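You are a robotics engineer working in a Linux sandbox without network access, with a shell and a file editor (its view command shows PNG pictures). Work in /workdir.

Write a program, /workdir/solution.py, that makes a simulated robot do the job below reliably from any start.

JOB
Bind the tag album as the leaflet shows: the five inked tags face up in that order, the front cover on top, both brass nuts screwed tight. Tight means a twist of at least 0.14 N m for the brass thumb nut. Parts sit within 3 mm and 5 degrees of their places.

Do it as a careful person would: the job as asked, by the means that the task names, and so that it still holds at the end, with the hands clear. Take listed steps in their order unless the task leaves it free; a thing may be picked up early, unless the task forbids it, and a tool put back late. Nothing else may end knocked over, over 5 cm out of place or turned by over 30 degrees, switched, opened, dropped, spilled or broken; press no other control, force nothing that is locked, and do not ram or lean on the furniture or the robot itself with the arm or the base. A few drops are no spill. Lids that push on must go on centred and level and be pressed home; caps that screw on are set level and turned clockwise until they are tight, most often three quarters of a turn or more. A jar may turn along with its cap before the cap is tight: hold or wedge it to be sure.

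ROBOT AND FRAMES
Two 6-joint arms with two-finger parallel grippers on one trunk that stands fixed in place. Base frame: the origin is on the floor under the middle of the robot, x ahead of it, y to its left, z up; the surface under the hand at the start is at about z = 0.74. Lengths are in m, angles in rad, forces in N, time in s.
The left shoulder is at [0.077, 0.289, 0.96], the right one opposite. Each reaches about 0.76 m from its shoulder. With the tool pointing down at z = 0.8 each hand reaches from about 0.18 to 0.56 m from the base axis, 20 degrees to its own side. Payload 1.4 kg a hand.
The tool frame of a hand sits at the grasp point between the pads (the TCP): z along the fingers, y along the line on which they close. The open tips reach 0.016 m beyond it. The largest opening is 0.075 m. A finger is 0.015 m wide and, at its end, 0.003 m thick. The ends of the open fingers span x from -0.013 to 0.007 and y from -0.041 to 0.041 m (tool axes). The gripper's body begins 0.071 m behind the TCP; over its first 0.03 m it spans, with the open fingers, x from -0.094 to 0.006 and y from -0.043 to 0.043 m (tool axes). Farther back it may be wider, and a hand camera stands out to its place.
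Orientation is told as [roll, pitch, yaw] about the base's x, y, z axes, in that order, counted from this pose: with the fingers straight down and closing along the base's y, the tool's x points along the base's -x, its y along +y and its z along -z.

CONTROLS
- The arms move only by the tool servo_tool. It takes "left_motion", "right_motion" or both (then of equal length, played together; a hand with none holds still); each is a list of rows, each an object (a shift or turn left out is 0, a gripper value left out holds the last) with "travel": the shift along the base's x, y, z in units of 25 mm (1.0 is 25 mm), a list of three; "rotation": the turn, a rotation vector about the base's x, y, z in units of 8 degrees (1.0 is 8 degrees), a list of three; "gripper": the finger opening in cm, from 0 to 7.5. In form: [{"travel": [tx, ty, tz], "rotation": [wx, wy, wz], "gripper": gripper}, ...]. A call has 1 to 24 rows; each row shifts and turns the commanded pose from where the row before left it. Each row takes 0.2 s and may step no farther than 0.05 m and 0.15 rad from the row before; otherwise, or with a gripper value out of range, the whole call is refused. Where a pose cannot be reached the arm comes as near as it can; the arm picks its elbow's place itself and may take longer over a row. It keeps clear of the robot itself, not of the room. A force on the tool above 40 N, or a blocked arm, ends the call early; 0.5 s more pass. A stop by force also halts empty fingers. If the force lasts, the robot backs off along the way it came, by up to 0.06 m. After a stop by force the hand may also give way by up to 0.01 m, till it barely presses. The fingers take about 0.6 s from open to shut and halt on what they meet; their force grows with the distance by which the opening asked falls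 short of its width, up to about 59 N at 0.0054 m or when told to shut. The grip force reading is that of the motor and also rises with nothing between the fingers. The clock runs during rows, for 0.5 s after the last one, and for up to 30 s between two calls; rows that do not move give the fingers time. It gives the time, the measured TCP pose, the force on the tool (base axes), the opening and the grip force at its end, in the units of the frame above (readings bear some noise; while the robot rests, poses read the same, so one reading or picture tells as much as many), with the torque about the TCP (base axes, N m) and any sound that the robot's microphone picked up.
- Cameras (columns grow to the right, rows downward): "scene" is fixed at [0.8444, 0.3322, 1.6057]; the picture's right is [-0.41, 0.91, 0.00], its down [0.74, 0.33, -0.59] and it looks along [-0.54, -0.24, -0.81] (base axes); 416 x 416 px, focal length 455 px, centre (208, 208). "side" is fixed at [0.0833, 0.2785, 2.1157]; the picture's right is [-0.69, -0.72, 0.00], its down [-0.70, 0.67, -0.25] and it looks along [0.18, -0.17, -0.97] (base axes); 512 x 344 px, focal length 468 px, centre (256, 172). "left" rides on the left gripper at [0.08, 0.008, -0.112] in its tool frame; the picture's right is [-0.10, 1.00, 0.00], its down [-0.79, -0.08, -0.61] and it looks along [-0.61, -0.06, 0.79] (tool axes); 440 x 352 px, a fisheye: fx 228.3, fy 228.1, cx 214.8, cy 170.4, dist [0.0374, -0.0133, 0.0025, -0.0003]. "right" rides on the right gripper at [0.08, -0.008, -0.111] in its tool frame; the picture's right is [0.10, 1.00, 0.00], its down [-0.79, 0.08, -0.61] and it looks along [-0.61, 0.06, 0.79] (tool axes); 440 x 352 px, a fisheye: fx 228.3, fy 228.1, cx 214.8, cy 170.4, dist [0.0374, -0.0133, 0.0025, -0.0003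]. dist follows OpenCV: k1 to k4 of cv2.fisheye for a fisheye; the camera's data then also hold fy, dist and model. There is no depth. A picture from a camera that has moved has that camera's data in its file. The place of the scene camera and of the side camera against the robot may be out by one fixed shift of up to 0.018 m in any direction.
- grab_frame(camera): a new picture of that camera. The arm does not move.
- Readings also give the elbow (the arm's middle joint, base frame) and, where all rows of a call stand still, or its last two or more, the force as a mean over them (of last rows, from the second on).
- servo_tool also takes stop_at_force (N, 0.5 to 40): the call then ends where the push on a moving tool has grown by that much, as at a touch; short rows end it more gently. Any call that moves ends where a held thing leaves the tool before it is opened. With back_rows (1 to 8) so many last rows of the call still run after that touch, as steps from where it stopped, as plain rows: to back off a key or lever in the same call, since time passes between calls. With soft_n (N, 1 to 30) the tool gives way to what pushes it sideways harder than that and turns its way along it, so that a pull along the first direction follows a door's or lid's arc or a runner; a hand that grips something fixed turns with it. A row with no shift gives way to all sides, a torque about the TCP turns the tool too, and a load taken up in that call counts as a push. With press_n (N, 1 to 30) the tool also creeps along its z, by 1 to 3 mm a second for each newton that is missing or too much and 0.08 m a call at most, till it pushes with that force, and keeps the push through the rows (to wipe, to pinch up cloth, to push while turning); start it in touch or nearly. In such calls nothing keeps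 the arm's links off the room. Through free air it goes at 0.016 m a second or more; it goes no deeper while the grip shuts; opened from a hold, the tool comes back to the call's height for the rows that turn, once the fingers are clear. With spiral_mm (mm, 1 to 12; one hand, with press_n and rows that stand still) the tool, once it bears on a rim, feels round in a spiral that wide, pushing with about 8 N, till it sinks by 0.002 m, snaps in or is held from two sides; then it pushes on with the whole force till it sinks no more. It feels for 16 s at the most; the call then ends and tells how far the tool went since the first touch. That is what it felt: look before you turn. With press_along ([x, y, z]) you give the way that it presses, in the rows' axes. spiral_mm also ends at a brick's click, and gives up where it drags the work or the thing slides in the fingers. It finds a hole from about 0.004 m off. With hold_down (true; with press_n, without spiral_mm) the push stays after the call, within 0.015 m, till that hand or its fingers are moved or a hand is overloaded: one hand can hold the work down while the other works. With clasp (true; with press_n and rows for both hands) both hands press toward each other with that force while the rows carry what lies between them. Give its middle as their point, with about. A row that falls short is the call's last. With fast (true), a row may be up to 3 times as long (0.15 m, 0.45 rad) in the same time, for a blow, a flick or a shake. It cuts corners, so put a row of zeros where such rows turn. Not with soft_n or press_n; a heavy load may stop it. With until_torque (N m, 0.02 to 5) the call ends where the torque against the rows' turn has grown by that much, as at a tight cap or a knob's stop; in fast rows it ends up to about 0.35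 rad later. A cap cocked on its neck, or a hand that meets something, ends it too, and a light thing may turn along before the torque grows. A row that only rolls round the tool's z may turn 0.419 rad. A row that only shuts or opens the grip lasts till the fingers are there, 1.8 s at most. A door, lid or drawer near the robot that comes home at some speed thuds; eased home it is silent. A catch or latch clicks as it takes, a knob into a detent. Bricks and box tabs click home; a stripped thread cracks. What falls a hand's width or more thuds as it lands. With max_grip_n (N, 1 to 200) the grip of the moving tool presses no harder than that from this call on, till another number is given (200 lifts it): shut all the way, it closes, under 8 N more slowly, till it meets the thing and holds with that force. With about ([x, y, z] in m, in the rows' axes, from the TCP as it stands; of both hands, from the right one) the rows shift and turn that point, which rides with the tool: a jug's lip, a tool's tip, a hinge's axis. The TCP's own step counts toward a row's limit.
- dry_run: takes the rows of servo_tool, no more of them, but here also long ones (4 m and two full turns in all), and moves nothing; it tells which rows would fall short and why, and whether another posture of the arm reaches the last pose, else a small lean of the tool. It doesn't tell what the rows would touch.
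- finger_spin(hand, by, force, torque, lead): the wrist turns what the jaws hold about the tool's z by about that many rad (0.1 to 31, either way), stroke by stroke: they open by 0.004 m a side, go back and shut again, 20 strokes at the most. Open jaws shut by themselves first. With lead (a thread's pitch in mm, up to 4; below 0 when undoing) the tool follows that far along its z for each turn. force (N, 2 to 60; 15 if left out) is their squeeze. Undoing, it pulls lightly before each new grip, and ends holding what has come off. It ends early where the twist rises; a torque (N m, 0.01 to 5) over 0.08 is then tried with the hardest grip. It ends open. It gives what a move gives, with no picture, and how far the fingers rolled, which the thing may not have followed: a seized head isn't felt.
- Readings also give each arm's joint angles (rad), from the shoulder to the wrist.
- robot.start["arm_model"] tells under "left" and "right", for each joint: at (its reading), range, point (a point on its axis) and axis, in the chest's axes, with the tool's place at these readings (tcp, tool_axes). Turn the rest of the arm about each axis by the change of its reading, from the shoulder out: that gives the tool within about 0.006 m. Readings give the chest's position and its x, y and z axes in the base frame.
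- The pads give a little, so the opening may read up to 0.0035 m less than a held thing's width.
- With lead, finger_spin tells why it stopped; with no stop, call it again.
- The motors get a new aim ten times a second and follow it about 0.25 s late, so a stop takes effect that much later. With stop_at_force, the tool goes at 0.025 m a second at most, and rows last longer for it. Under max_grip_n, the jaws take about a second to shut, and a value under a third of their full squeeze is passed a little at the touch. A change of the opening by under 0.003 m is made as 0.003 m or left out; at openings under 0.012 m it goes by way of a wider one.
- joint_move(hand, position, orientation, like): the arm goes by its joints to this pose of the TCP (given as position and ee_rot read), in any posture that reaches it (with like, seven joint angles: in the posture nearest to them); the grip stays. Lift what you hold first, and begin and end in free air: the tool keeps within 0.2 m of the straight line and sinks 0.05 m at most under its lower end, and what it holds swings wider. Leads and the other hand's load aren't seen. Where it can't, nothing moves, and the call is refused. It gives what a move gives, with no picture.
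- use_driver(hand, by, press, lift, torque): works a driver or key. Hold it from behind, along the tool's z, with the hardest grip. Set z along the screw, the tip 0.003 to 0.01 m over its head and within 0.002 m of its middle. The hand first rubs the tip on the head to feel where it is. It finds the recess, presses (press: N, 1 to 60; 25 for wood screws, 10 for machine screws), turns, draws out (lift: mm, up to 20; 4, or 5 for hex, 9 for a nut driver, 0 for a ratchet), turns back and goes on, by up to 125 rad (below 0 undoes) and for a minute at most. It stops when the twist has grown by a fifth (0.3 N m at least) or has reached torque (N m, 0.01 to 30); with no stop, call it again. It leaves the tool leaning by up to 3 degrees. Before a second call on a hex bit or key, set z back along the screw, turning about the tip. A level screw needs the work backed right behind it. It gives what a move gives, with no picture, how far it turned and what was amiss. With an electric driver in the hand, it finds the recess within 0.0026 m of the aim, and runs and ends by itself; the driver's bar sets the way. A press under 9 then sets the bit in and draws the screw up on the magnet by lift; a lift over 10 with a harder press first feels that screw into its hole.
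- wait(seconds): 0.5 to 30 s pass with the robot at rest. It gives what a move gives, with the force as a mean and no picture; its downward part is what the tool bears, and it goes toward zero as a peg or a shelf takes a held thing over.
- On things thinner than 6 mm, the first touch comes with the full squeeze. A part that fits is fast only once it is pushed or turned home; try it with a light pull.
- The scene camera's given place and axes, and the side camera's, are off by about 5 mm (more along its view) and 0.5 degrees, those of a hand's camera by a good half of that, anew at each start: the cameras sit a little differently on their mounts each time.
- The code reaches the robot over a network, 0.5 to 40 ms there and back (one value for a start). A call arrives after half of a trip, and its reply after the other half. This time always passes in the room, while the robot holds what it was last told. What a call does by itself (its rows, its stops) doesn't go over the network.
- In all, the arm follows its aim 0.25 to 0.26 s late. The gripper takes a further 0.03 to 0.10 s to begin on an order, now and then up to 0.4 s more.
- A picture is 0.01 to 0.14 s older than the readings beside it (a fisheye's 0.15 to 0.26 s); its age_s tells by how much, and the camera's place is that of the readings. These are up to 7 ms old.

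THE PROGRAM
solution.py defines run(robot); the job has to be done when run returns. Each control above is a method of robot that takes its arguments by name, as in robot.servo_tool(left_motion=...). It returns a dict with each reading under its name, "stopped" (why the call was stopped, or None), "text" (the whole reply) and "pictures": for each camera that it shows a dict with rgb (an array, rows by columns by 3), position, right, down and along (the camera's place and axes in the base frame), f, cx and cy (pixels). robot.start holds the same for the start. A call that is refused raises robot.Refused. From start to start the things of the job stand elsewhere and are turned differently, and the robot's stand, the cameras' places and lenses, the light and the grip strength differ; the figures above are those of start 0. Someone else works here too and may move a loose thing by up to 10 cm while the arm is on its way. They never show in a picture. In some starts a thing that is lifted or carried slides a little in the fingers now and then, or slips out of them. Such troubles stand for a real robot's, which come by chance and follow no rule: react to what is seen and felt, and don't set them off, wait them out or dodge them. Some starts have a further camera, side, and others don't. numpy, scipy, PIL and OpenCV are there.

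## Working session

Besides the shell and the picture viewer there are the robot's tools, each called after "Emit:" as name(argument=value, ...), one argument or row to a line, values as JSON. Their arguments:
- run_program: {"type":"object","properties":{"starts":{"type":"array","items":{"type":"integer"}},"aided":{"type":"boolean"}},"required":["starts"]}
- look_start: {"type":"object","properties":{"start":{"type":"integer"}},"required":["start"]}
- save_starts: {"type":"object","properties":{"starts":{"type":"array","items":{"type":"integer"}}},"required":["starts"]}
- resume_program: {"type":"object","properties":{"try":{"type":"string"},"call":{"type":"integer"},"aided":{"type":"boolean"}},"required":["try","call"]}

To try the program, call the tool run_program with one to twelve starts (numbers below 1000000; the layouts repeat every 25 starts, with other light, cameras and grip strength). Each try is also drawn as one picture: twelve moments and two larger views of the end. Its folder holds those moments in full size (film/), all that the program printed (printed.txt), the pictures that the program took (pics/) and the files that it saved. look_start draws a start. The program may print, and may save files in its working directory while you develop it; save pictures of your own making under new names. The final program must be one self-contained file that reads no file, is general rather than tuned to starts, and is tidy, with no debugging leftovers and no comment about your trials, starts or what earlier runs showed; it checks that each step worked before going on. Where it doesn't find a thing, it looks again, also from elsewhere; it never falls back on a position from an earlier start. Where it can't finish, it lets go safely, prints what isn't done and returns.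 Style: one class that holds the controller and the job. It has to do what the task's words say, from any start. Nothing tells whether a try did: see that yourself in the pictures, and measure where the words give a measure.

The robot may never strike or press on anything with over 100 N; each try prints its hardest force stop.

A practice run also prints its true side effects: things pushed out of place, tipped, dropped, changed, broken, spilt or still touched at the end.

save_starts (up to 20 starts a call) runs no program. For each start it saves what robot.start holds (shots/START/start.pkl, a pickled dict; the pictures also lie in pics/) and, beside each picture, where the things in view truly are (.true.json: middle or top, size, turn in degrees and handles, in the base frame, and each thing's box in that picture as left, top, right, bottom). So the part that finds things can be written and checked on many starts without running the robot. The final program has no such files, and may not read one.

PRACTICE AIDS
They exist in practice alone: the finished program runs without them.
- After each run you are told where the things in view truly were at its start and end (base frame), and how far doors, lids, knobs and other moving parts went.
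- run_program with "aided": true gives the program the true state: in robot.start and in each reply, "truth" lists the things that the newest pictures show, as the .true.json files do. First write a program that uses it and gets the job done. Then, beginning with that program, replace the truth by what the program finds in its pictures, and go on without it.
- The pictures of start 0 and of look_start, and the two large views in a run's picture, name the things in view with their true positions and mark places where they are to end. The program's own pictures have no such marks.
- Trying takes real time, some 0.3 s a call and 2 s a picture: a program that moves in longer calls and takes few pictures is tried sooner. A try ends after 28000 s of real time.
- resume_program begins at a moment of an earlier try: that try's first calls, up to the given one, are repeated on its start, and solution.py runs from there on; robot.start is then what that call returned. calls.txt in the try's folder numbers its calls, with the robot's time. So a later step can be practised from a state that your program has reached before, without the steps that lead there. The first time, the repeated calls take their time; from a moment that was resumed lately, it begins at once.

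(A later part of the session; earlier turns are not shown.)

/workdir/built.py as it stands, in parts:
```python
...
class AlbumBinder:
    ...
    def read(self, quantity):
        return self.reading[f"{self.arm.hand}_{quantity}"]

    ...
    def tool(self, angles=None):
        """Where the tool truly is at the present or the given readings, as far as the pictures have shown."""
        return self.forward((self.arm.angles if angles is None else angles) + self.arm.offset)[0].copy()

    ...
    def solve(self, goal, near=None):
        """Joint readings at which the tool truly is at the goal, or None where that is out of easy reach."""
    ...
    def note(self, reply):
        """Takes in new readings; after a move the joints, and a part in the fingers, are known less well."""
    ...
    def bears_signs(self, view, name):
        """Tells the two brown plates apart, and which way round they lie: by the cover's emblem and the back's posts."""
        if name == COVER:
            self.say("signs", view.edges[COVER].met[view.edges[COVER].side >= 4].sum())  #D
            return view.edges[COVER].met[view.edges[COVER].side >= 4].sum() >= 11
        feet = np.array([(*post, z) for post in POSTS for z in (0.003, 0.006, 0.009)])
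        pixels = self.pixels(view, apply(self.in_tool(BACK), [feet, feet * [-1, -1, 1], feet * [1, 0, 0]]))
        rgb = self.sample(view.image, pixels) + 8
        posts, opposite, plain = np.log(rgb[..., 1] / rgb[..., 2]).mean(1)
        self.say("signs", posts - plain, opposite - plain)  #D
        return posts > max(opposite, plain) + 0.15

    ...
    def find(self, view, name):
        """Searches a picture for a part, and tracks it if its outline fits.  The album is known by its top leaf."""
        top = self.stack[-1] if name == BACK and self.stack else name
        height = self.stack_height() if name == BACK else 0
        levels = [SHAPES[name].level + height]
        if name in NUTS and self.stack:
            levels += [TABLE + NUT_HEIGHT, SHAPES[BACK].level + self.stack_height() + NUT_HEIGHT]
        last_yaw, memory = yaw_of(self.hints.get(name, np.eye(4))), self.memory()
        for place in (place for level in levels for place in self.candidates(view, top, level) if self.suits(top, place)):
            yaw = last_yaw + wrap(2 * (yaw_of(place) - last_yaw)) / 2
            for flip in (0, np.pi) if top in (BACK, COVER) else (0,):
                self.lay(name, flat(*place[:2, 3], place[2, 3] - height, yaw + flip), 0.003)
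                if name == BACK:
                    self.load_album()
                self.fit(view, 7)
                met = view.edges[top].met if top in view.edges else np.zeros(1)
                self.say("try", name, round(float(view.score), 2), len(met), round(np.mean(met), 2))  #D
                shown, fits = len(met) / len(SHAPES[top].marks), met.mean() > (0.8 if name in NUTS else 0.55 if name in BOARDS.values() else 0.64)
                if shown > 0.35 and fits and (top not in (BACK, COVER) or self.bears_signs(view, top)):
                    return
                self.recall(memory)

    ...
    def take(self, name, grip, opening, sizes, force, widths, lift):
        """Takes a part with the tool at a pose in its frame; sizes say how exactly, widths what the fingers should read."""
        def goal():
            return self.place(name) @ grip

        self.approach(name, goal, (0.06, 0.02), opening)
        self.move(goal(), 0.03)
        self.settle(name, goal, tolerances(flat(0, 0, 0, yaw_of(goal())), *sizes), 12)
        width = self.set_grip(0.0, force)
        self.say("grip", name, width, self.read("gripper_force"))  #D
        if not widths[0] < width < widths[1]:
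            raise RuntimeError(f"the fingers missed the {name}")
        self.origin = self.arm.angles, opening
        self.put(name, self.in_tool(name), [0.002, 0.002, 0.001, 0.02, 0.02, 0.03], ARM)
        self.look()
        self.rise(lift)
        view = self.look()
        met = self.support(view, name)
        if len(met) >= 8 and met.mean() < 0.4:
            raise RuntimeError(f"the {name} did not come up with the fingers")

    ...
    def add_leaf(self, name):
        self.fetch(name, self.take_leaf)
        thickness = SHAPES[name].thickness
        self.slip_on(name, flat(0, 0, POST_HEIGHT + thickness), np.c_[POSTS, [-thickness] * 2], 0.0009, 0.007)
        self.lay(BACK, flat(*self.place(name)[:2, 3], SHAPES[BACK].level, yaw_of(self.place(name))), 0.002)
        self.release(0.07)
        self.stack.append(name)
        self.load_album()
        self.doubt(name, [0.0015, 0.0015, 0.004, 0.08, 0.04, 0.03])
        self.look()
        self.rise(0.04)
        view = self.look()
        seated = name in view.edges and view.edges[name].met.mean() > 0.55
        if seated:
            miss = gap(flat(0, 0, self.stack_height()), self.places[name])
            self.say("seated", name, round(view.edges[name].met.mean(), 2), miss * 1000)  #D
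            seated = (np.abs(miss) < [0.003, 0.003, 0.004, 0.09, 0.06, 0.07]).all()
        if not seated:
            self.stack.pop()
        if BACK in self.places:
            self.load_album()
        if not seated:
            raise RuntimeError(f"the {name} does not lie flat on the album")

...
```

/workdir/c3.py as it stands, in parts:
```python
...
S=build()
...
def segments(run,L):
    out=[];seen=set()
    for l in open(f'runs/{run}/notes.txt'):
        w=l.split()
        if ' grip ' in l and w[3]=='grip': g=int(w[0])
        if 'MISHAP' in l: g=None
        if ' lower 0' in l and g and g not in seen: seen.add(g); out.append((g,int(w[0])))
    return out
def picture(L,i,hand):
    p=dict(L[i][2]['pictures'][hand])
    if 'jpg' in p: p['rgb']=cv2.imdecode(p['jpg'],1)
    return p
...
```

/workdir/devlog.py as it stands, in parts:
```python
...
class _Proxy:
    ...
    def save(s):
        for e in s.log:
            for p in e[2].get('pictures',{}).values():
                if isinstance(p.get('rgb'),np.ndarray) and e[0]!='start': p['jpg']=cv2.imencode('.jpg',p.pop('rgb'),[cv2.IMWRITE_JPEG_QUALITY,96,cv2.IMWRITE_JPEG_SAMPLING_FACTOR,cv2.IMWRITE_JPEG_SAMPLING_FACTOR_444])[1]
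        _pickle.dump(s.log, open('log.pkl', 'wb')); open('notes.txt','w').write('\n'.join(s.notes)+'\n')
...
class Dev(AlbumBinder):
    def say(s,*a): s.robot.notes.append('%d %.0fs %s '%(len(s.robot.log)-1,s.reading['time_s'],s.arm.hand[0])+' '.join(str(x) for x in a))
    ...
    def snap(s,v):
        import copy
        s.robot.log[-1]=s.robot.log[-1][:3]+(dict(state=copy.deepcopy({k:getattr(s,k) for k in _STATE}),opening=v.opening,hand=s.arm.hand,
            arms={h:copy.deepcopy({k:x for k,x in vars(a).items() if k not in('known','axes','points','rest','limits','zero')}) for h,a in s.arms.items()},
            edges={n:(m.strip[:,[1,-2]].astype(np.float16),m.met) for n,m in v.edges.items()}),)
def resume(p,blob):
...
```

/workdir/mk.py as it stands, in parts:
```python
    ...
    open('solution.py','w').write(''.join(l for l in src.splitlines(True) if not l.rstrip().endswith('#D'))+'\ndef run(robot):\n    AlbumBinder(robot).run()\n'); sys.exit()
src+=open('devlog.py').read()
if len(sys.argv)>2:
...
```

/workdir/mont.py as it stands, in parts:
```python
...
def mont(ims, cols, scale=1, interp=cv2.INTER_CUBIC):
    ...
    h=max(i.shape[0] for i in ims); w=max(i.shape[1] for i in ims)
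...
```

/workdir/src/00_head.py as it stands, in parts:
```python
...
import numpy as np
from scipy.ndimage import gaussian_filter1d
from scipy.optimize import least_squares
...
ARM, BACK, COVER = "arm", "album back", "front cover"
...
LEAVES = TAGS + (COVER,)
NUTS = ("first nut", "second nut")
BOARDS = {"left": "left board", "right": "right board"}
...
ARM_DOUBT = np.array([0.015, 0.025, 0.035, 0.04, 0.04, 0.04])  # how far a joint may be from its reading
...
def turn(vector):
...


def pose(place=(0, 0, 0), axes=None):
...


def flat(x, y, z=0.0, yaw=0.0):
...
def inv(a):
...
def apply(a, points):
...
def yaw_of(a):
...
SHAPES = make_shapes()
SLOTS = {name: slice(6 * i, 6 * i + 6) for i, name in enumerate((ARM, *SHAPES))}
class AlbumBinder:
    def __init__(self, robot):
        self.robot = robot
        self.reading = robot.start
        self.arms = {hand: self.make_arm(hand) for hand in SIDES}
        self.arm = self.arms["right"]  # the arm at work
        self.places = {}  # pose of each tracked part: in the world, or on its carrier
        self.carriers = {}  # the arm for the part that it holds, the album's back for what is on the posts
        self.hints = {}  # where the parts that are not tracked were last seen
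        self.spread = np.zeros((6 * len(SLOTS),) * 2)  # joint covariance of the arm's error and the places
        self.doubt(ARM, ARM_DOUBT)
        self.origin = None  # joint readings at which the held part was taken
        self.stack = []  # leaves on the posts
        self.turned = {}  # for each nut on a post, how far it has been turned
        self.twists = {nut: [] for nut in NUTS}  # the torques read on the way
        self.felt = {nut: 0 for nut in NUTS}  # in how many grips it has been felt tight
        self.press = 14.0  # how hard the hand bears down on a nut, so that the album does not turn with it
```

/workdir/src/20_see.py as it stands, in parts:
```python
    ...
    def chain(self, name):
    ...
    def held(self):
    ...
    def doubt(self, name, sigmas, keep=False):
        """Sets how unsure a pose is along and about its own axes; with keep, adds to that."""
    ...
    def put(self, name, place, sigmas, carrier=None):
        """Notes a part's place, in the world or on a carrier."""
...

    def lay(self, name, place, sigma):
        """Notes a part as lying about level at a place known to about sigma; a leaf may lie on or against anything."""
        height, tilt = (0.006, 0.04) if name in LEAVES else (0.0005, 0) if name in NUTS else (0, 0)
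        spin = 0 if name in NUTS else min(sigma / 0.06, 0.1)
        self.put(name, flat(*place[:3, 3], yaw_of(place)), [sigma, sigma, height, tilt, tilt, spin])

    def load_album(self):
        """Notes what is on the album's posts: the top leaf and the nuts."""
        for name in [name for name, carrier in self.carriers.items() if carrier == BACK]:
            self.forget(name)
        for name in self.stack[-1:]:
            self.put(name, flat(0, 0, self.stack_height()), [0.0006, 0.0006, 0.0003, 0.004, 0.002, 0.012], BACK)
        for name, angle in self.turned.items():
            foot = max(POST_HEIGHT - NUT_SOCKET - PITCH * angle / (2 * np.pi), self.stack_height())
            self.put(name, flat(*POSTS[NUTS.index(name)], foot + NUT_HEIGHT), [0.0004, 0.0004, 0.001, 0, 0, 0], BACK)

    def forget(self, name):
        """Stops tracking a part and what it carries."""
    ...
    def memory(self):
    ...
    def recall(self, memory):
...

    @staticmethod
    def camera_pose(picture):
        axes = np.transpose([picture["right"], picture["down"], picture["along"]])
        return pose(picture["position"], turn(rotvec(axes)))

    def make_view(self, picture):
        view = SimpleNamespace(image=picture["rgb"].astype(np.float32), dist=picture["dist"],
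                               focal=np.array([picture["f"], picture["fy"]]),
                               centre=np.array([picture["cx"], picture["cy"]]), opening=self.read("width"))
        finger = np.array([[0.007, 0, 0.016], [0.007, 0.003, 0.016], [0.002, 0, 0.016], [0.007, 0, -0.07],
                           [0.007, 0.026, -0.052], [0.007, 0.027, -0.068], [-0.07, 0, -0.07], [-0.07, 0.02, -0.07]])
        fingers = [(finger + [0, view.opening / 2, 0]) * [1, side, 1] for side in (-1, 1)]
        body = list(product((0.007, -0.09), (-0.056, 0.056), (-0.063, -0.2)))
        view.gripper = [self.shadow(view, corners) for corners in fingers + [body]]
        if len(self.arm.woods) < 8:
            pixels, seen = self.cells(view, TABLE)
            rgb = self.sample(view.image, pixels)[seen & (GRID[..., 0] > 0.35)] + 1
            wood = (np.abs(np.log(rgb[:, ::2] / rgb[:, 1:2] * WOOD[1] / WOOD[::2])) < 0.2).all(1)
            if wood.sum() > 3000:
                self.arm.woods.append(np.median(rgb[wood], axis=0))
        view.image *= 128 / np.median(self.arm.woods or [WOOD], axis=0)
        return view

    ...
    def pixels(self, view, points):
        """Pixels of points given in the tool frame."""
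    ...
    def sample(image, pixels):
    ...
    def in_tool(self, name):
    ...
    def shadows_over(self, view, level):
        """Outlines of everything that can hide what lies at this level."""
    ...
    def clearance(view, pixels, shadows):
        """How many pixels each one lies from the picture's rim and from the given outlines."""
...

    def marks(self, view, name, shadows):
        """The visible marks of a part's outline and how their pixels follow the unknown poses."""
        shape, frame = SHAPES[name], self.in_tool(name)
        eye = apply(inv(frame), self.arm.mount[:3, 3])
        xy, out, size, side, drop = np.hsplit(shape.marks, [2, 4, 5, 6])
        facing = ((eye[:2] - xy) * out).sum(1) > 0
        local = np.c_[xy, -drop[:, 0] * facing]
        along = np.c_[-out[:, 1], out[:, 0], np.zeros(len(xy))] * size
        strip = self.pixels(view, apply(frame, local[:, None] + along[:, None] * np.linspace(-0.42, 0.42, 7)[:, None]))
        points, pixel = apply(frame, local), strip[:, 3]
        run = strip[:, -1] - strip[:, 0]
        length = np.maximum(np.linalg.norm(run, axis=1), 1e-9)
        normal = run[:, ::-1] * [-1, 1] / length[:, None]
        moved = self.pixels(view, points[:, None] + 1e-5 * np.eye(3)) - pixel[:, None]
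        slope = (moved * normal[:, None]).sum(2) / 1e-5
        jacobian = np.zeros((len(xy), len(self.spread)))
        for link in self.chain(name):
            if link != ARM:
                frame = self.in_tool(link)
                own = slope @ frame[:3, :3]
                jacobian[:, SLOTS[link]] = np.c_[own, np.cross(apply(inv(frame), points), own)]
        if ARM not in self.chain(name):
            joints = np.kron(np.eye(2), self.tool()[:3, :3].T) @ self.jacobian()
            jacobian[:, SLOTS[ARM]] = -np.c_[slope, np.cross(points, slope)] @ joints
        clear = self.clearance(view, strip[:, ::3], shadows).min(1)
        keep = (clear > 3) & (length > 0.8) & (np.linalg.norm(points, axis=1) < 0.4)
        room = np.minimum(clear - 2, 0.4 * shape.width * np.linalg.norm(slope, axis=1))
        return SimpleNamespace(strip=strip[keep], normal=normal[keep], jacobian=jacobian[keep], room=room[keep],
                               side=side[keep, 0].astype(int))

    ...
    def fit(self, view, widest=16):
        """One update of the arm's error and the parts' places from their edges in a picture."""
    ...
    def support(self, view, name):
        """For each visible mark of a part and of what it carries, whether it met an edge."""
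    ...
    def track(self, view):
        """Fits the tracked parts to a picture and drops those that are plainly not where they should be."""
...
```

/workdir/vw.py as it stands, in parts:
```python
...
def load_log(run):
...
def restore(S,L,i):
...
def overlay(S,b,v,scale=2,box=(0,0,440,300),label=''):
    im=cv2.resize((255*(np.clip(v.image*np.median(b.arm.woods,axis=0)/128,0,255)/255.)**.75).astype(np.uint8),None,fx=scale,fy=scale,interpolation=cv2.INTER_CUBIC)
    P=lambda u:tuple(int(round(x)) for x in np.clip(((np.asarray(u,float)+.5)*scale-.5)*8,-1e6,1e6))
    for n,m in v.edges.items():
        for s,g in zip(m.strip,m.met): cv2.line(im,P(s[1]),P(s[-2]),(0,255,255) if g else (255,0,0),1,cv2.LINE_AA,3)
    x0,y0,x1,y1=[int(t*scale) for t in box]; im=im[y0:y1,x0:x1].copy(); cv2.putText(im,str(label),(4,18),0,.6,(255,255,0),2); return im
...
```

```bash
cd /workdir && cat > c4.py <<'EOF'
from c3 import *
ims=[]
for sp in sys.argv[1:]:
    run,e=sp.split(':'); e=int(e); L=load_log(run); g=[g for g,x in segments(run,L) if x==e][0]
    F=[i for i in range(g,e+1) if L[i][0]=='grab_frame' and S.BACK in L[i][3]['state']['places']]
    b,v,m=restore(S,L,F[0]); n=b.held()
    b.doubt(S.ARM,S.ARM_DOUBT/2); b.doubt(S.BACK,[.004,.004,0,0,0,.03]); b.doubt(n,[.001,.001,.001,.02,.02,.02]); b.load_album()
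    for bd in S.BOARDS.values():
        if bd in b.places: b.doubt(bd,[.003,.003,0,0,0,.015])
    b.fit(v,6); V=[overlay(S,b,v,1,(0,0,440,270),F[0])]
    for i in range(F[0]+1,e+1):
        if 'left_position' in L[i][2]: b.note(L[i][2])
        if L[i][0]=='grab_frame':
            v=b.make_view(picture(L,i,b.arm.hand)); b.track(v); V.append(overlay(S,b,v,1,(0,0,440,270),i)); print(i,{k:(int(x.met.sum()),len(x.met)) for k,x in v.edges.items()})
    ims+=(V[:5]+V[-1:])[:6]
save('v/a.png',mont(ims,3))
EOF
python c4.py 023_start0:321 024_start7:134
```

```text
313 {'album back': (18, 18), 'right board': (37, 37), 'pink tag': (34, 34), 'orange tag': (30, 32)}
315 {'album back': (17, 17), 'right board': (26, 29), 'pink tag': (35, 35), 'orange tag': (41, 44)}
317 {'album back': (0, 8), 'right board': (38, 38), 'pink tag': (34, 34), 'orange tag': (15, 18)}
319 {'album back': (0, 8), 'right board': (31, 33), 'pink tag': (34, 34), 'orange tag': (13, 13)}
321 {'album back': (0, 8), 'right board': (30, 31), 'pink tag': (34, 34), 'orange tag': (11, 11)}
116 {'left board': (30, 30), 'green tag': (33, 33)}
118 {'left board': (25, 26), 'green tag': (34, 34)}
120 {'album back': (12, 12), 'left board': (37, 44), 'green tag': (34, 34), 'blue tag': (16, 28)}
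122 {'album back': (9, 18), 'left board': (30, 33), 'green tag': (33, 33), 'blue tag': (10, 26)}
124 {'album back': (12, 13), 'left board': (27, 32), 'green tag': (33, 33), 'blue tag': (1, 17)}
126 {'album back': (12, 12), 'left board': (26, 31), 'green tag': (33, 33), 'blue tag': (1, 16)}
128 {'album back': (10, 10), 'left board': (26, 29), 'green tag': (33, 33), 'blue tag': (0, 12)}
130 {'album back': (13, 13), 'left board': (28, 30), 'green tag': (33, 33), 'blue tag': (0, 16)}
132 {'album back': (10, 11), 'left board': (28, 30), 'green tag': (33, 33), 'blue tag': (1, 14)}
134 {'album back': (11, 11), 'left board': (29, 30), 'green tag': (33, 33), 'blue tag': (0, 14)}
```

View /workdir/v/a.png

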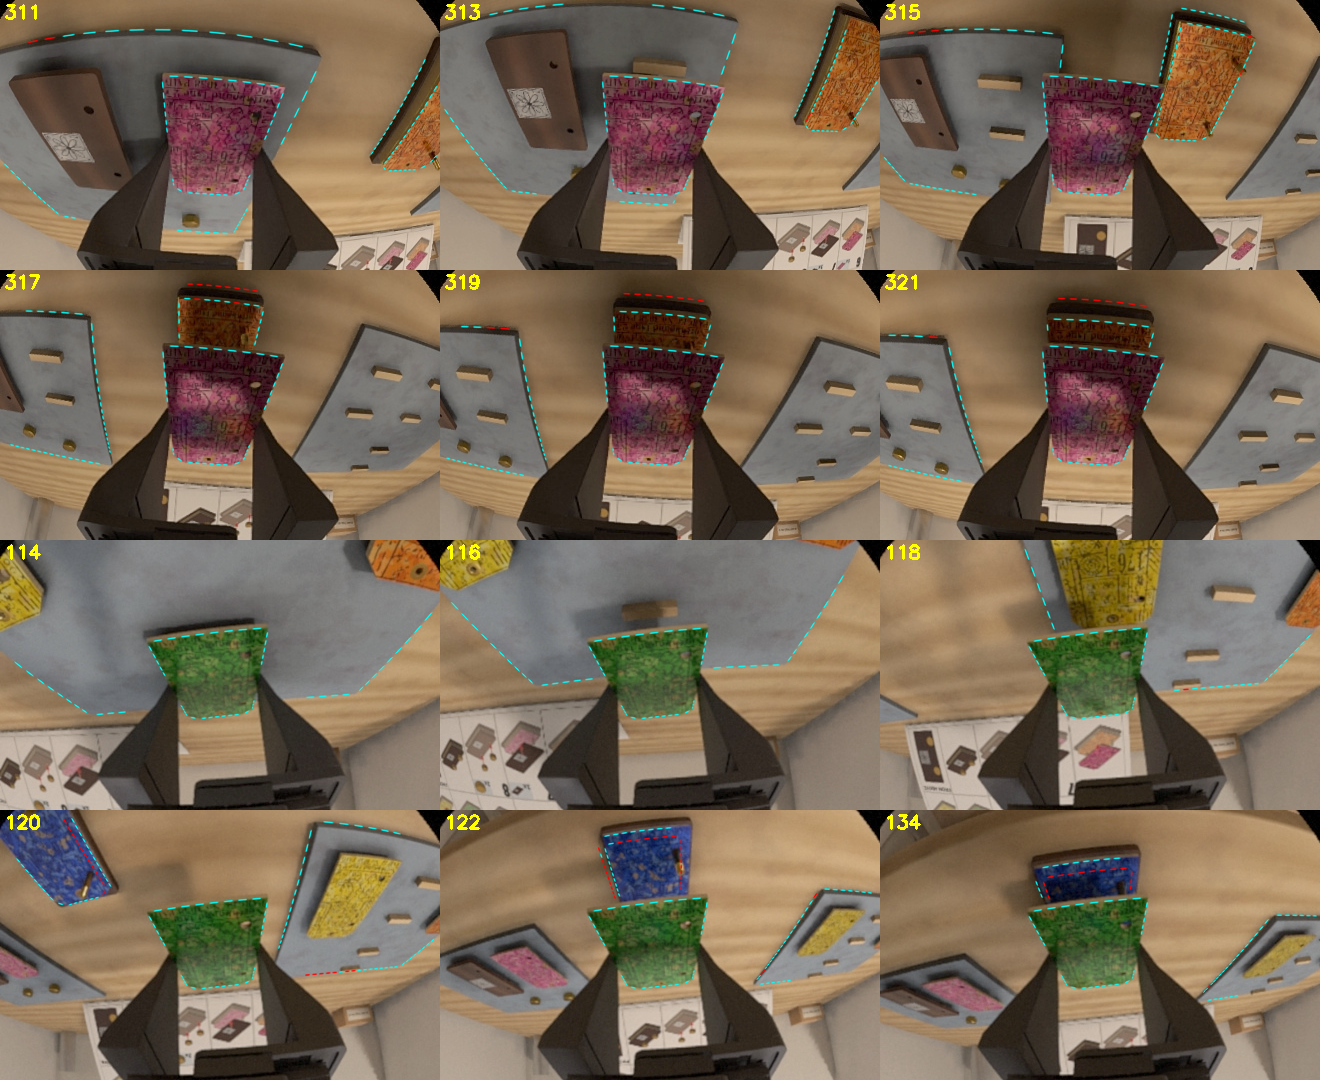

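```bash
cd /workdir && sed -e 's/overlay(S,b,v,1,(0,0,440,270),F\[0\])/None/; s/V.append(overlay(S,b,v,1,(0,0,440,270),i))/u=b.pixels(v,S.apply(b.in_tool(S.BACK),[-.04,0,0])).astype(int); u=np.clip(u,[60,45],[380,300]); V.append(overlay(S,b,v,4,(u[0]-60,u[1]-45,u[0]+60,u[1]+45),i)); print(b.places[b.stack[-1]][:3,3]*1000,S.rotvec(b.places[b.stack[-1]][:3,:3]))/; s/(V\[:5\]+V\[-1:\])\[:6\]/V[1:4]/' c4.py > c5.py && python c5.py 023_start0:321 023_start13:908
```

```text
[-0.    0.24  9.72] [ 0. -0.  0.]
313 {'album back': (18, 18), 'right board': (37, 37), 'pink tag': (34, 34), 'orange tag': (30, 32)}
[ 1.54 -0.02  9.84] [-0.  0.  0.]
315 {'album back': (17, 17), 'right board': (26, 29), 'pink tag': (35, 35), 'orange tag': (41, 44)}
[ 1.57 -0.02  9.85] [0. 0. 0.]
317 {'album back': (0, 8), 'right board': (38, 38), 'pink tag': (34, 34), 'orange tag': (15, 18)}
[ 1.54 -0.05  9.88] [-0.  0.  0.]
319 {'album back': (0, 8), 'right board': (31, 33), 'pink tag': (34, 34), 'orange tag': (13, 13)}
[ 1.54 -0.06  9.89] [-0.  0.  0.]
321 {'album back': (0, 8), 'right board': (30, 31), 'pink tag': (34, 34), 'orange tag': (11, 11)}
[ 0.  0. 12.] [0. 0. 0.]
898 {'right board': (61, 61), 'front cover': (51, 52)}
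[ 0.   -0.56 11.84] [ 0.   -0.   -0.01]
900 {'right board': (47, 48), 'album back': (14, 14), 'front cover': (51, 51), 'pink tag': (22, 22)}
[ 2.12 -1.01 12.04] [ 0.  0. -0.]
902 {'right board': (32, 32), 'album back': (26, 26), 'front cover': (51, 52), 'pink tag': (46, 48)}
[ 2.09 -1.04 12.07] [ 0.  0. -0.]
904 {'right board': (34, 34), 'album back': (0, 8), 'front cover': (51, 52), 'pink tag': (16, 16)}
[ 2.1  -1.04 12.07] [ 0.  0. -0.]
906 {'right board': (30, 30), 'album back': (0, 8), 'front cover': (47, 52), 'pink tag': (10, 10)}
[ 2.1  -1.04 12.08] [ 0.  0. -0.]
908 {'right board': (30, 30), 'album back': (0, 8), 'front cover': (45, 52), 'pink tag': (9, 10)}
```

View /workdir/v/a.png

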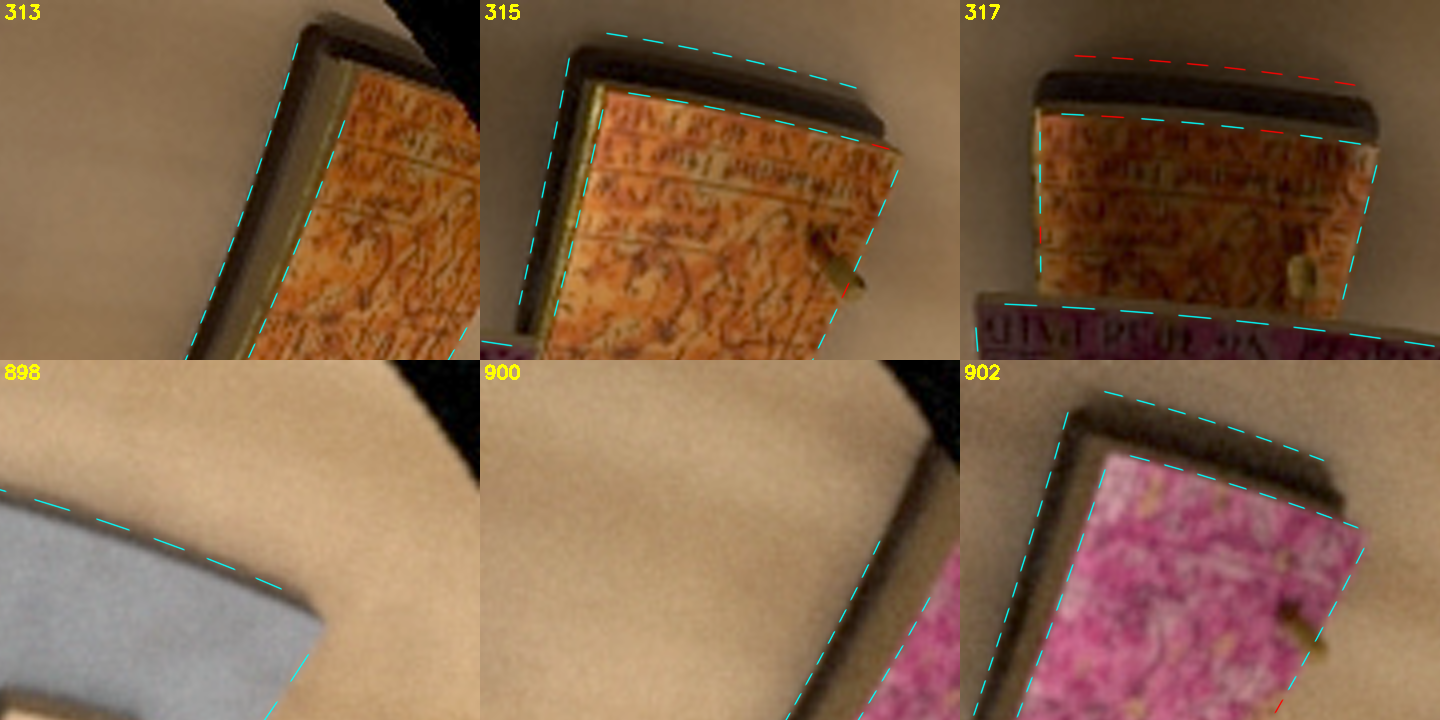

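```bash
cd /workdir && python - <<'EOF'
def sub(f,a,b):
    s=open(f).read(); assert s.count(a)==1,(f,a,s.count(a)); open(f,'w').write(s.replace(a,b))
def block(f,a,b,new):
    s=open(f).read(); i=s.index(a); j=s.index(b,i) if b else len(s); open(f,'w').write(s[:i]+new+s[j:])
H,M,S,F,J=['src/%s.py'%n for n in('00_head','10_move','20_see','30_find','40_job')]
sub(H,'from scipy.ndimage import gaussian_filter1d','from scipy.ndimage import gaussian_filter1d, maximum_filter1d')
sub(H,'''        self.origin = None''','''        self.dice = np.random.default_rng(0)
        self.origin = None''')
sub(S,'''opening=self.read("width"))''','''opening=self.read("width"), edges={})''')
block(S,'    def marks(self',None,'''    def marks(self, view, name, steps):
        """The visible marks of a part's outline and how their pixels follow the unknown poses.

        fall is how sharply the part's colour falls off at these steps along each mark's normal.
        """
        shape, frame = SHAPES[name], self.in_tool(name)
        eye = apply(inv(frame), self.arm.mount[:3, 3])
        xy, out, size, side, drop = np.hsplit(shape.marks, [2, 4, 5, 6])
        facing = ((eye[:2] - xy) * out).sum(1) > 0
        local = np.c_[xy, -drop[:, 0] * facing]
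        along = np.c_[-out[:, 1], out[:, 0], np.zeros(len(xy))] * size
        strip = self.pixels(view, apply(frame, local[:, None] + along[:, None] * np.linspace(-0.42, 0.42, 7)[:, None]))
        points, pixel = apply(frame, local), strip[:, 3]
        run = strip[:, -1] - strip[:, 0]
        length = np.maximum(np.linalg.norm(run, axis=1), 1e-9)
        normal = run[:, ::-1] * [-1, 1] / length[:, None]
        moved = self.pixels(view, points[:, None] + 1e-5 * np.eye(3)) - pixel[:, None]
        slope = (moved * normal[:, None]).sum(2) / 1e-5
        jacobian = np.zeros((len(xy), len(self.spread)))
        for link in self.chain(name):
            if link != ARM:
                frame = self.in_tool(link)
                own = slope @ frame[:3, :3]
                jacobian[:, SLOTS[link]] = np.c_[own, np.cross(apply(inv(frame), points), own)]
        if ARM not in self.chain(name):
            joints = np.kron(np.eye(2), self.tool()[:3, :3].T) @ self.jacobian()
            jacobian[:, SLOTS[ARM]] = -np.c_[slope, np.cross(points, slope)] @ joints
        lines = strip[:, :, None] + normal[:, None, None] * (steps + shape.bleed)[:, None]
        profile = self.sample(view.image, lines).mean(1) @ shape.mixes.T
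        fall = (-2 * gaussian_filter1d(profile, 1.6, axis=1, order=1, mode="nearest")).max(2)
        shadows = self.shadows_over(view, self.place(name)[2, 3])
        clear = self.clearance(view, lines[:, ::6].reshape(-1, 2), shadows).reshape(len(xy), 2, -1).min(1)
        keep = (clear[:, len(steps) // 2] > 3) & (length > 0.8) & (np.linalg.norm(points, axis=1) < 0.4)
        side = side[keep, 0].astype(int)
        marks = dict(fall=fall[keep], free=clear[keep] > 0.5, jacobian=jacobian[keep], side=side,
                     owner=np.full(len(side), name), variance=0.2 ** 2 + 0.12 ** 2 * np.bincount(side)[side])
        marks["strip"] = strip[keep]  #D
        return marks

    def consensus(self, marks, steps):
        """Offsets of the marks under the likely pose that lays the most of them on strong edges."""
        fall = np.maximum(marks.fall, 0) * marks.free
        response = np.where(marks.free, fall / np.maximum(fall.max(1, keepdims=True), 8), 0.25)
        sizes, modes = np.linalg.eigh(marks.jacobian @ self.spread @ marks.jacobian.T)
        modes = (modes * np.sqrt(np.abs(sizes)))[:, -6:]
        guesses = np.zeros((1, modes.shape[1]))
        for scatter, blur in ((1.3, 11), (0.4, 7), (0.15, 3), (0.05, 1)):
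            children = self.dice.normal(self.dice.choice(guesses, 2000), scatter)
            guesses = np.vstack([guesses, children])
            columns = np.clip(np.rint(2 * (guesses @ modes.T - steps[0])).astype(int), 0, len(steps) - 1)
            scores = maximum_filter1d(response, blur)[np.arange(len(modes)), columns].sum(1)
            guesses = guesses[np.argsort(0.2 * np.square(guesses).sum(1) - scores)[:40]]
        return modes @ guesses[0]

    @staticmethod
    def nearby_edges(marks, steps, expected):
        """Offset of the best edge near where each mark is expected, and how far it can be trusted."""
        fall = marks.fall[:, 1:-1] * marks.free[:, 1:-1]
        peak = (fall >= marks.fall[:, :-2]) & (fall >= marks.fall[:, 2:])
        distance = np.abs(steps[1:-1] - expected[:, None])
        merit = np.where(peak & (distance <= 2.3), fall * (1 - 0.08 * distance ** 2), 0)
        rows, best = np.arange(len(fall)), merit.argmax(1) + 1
        before, strength, after = (marks.fall[rows, best + i] for i in (-1, 0, 1))
        offset = steps[best] + 0.25 * (after - before) / np.maximum(2 * strength - before - after, 1e-3)
        rival = np.maximum((fall * (distance <= 5)).max(1), 1)
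        trust = np.clip((strength - 1.5) / 4, 0, 1) * np.clip(4 * strength / rival - 1, 0, 1) * (merit.max(1) > 0)
        return np.where(trust > 0, offset, expected), trust

    def correct(self, step):
        self.arm.offset = self.arm.offset + step[SLOTS[ARM]]
        for name, place in self.places.items():
            self.places[name] = place @ pose(step[SLOTS[name]][:3], turn(step[SLOTS[name]][3:]))

    def fit(self, view, name):
        """Updates the arm's error and the places from the edges of a part and of what it carries.

        Returns for each of them whether its visible marks met an edge.
        """
        members = [other for other in self.places if name in self.chain(other)]
        prior, total, posterior = self.spread, np.zeros(len(self.spread)), self.spread
        for reach in (24, 7, 7, 7):
            steps = np.arange(-reach, reach + 0.1, 0.5)
            found = [self.marks(view, other, steps) for other in members]
            marks = SimpleNamespace(**{key: np.concatenate([one[key] for one in found]) for key in found[0]})
            if not len(marks.side):
                return {other: np.zeros(0, bool) for other in members}
            expected = self.consensus(marks, steps) if reach > 7 else np.zeros(len(marks.side))
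            offset, trust = self.nearby_edges(marks, steps, expected)
            for tolerance in (1.8, 1.1, 0.7, 0.55):
                weighted = marks.jacobian.T * trust / marks.variance / (1 + ((offset - expected) / tolerance) ** 2) ** 2
                posterior = np.linalg.solve(np.eye(len(prior)) + prior @ weighted @ marks.jacobian, prior)
                step = posterior @ weighted @ (offset + marks.jacobian @ total) - total
                expected = marks.jacobian @ step
            total += step
            self.correct(step)
        self.spread = (posterior + posterior.T) / 2
        met = (trust > 0.3) & (np.abs(offset - expected) < 0.9)
        view.strips = {**getattr(view, "strips", {}), **{other: marks.strip[marks.owner == other] for other in members}}  #D
        view.sides = marks.side[met]
        return {other: met[marks.owner == other] for other in members}

    def track(self, view, name, trusting):
        """Fits a tracked part to a picture, a second time more freely if it fits badly; drops it if it is not there."""
        def count(edges):
            return sum(met.sum() for met in edges.values())

        before = self.memory()
        edges = self.fit(view, name)
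        if not trusting and any(len(met) >= 6 and met.mean() < 0.65 for met in edges.values()):
            after, strips = self.memory(), view.strips  #D
            after = self.memory()
            self.recall(before)
            if name == self.held():
                self.doubt(name, [0.006, 0.001, 0.003, 0.04, 0.15, 0.04], keep=True)
            else:
                self.doubt(name, self.looseness(name, 0.005), keep=True)
                self.doubt(ARM, ARM_DOUBT / 3, keep=True)
            if name == BACK:
                self.load_album()
            freer = self.fit(view, name)
            self.say("refit", name, count(edges), count(freer), sum(map(len, freer.values())))  #D
            if count(freer) > 1.1 * count(edges) + 2:
                edges = freer
            else:
                self.recall(after)
                view.strips = strips  #D
        view.edges.update(edges)
        seen = sum(map(len, edges.values()))
        if seen >= 8 and count(edges) < 0.45 * seen and not trusting:
            self.say("lost", name, count(edges), seen)  #D
            self.recall(before)
            if name != self.held():
                self.forget(name)

    def look(self, *wanted, trusting=False):
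        """Takes a picture, updates what is tracked and searches it for the wanted parts that are not.

        With trusting, nothing is dropped for want of edges.
        """
        view = self.make_view(self.robot.grab_frame(camera=self.arm.hand)["pictures"][self.arm.hand])
        self.examine(view, wanted, trusting)
        return view

    def examine(self, view, wanted=(), trusting=False):
        for name in dict.fromkeys([self.held(), *BOARDS.values(), *self.places]):
            if name in self.places and self.carriers.get(name) != BACK:
                self.track(view, name, trusting)
        for name in wanted:
            if name not in self.places:
                self.find(view, name)

''')
block(S,'    def lay(self','    def load_album','''    @staticmethod
    def looseness(name, sigma):
        """Doubts for a part that lies at a place known to about sigma; a leaf may lie on or against anything."""
        height, tilt = (0.006, 0.04) if name in LEAVES else (0.0005, 0) if name in NUTS else (0, 0)
        return [sigma, sigma, height, tilt, tilt, 0 if name in NUTS else min(sigma / 0.06, 0.1)]

    def lay(self, name, place, sigma):
        """Notes a part as lying about level."""
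        self.put(name, flat(*place[:3, 3], yaw_of(place)), self.looseness(name, sigma))

''')
sub(F,'''            self.say("signs", view.edges[COVER].met[view.edges[COVER].side >= 4].sum())  #D
            return view.edges[COVER].met[view.edges[COVER].side >= 4].sum() >= 11''','''            self.say("signs", (view.sides >= 4).sum())  #D
            return (view.sides >= 4).sum() >= 11''')
sub(F,'''                self.fit(view, 7)
                met = view.edges[top].met if top in view.edges else np.zeros(1)
''','''                edges = self.fit(view, name)
                met = edges[top] if len(edges[top]) else np.zeros(1)
''')
sub(F,'''self.bears_signs(view, top)):
                    return''','''self.bears_signs(view, top)):
                    return view.edges.update(edges)''')
sub(J,'''        view = self.look()
        met = self.support(view, name)
''','''        met = self.look().edges[name]
''')
sub(J,'''        seated = name in view.edges and view.edges[name].met.mean() > 0.55''','''        seated = name in self.places and view.edges[name].mean() > 0.55''')
sub(J,'round(view.edges[name].met.mean(), 2)','round(view.edges[name].mean(), 2)')
sub(J,'''        met = self.support(view, name)
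        self.say("nut seen"''','''        met = view.edges.get(name, np.zeros(0))
        self.say("nut seen"''')
sub('devlog.py',"edges={n:(m.strip[:,[1,-2]].astype(np.float16),m.met) for n,m in v.edges.items()}","edges={n:(v.strips[n][:,[1,-2]].astype(np.float16),m) for n,m in v.edges.items() if len(m) and len(m)==len(v.strips[n])}")
sub('vw.py',"""    for n,m in v.edges.items():
        for s,g in zip(m.strip,m.met)""","""    for n,m in v.edges.items():
        for s,g in zip(v.strips.get(n,[]),m)""")
for f in ('c3.py','c4.py','c5.py'):
    s=open(f).read().replace('b.fit(v,6)','b.examine(v)').replace('b.track(v)','b.examine(v)').replace('x.met','x'); open(f,'w').write(s)
EOF
export OMP_NUM_THREADS=1 OPENBLAS_NUM_THREADS=1; time python c3.py 023,024 "pass" 2>&1 | cut -c1-220
```

```text
## pass
blue tag     13 lost 0 mean [ 0.06 -0.09 -0.26  0.17] sd [0.32 0.38 0.44 0.4 ]
green tag    8 lost 0 mean [ 0.24  0.37 -1.79  0.99] sd [0.55 0.56 0.35 0.5 ]
yellow tag   10 lost 0 mean [-0.06  0.2  -0.73  0.25] sd [0.38 0.58 1.09 0.63]
orange tag   9 lost 0 mean [ 0.39  0.3  -1.05  0.83] sd [0.42 0.21 0.52 0.55]
pink tag     9 lost 0 mean [ 0.02  0.61 -0.69  0.31] sd [0.48 0.54 0.88 0.48]
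front cover  14 lost 1 mean [ 0.08  0.25 -0.53  0.31] sd [0.77 0.33 0.71 0.99]
nut          4 lost 0 mean [-0.3  -0.39 -0.24 -0.2 ] sd [3.58 1.56 1.38 4.14]
  far 023_start13 1006 front cover [ 1.42 -0.51 -1.44  2.03] {'front cover': (45, 52), 'right board': (29, 29), 'album back': (5, 8), 'pink tag': (10, 10)}
  far 023_start7 297 first nut [ 0.6  -2.7  -0.1   0.65] {'first nut': (12, 13), 'right board': (22, 22), 'album back': (8, 8), 'front cover': (42, 60)}
  far 024_start0 609 front cover [nan nan nan nan] {}
  far 024_start0 646 first nut [ 4.79 -0.88 -2.17  5.7 ] {'first nut': (8, 12), 'right board': (16, 16), 'album back': (0, 0), 'front cover': (40, 56)}
  far 024_start1 698 second nut [-5.11  1.35  1.71 -5.83] {'second nut': (10, 12), 'right board': (10, 10), 'album back': (13, 13), 'front cover': (48, 53), 'first nut': (16, 24)}
real	0m33.887s
user	1m3.874s
sys	0m0.967s
```

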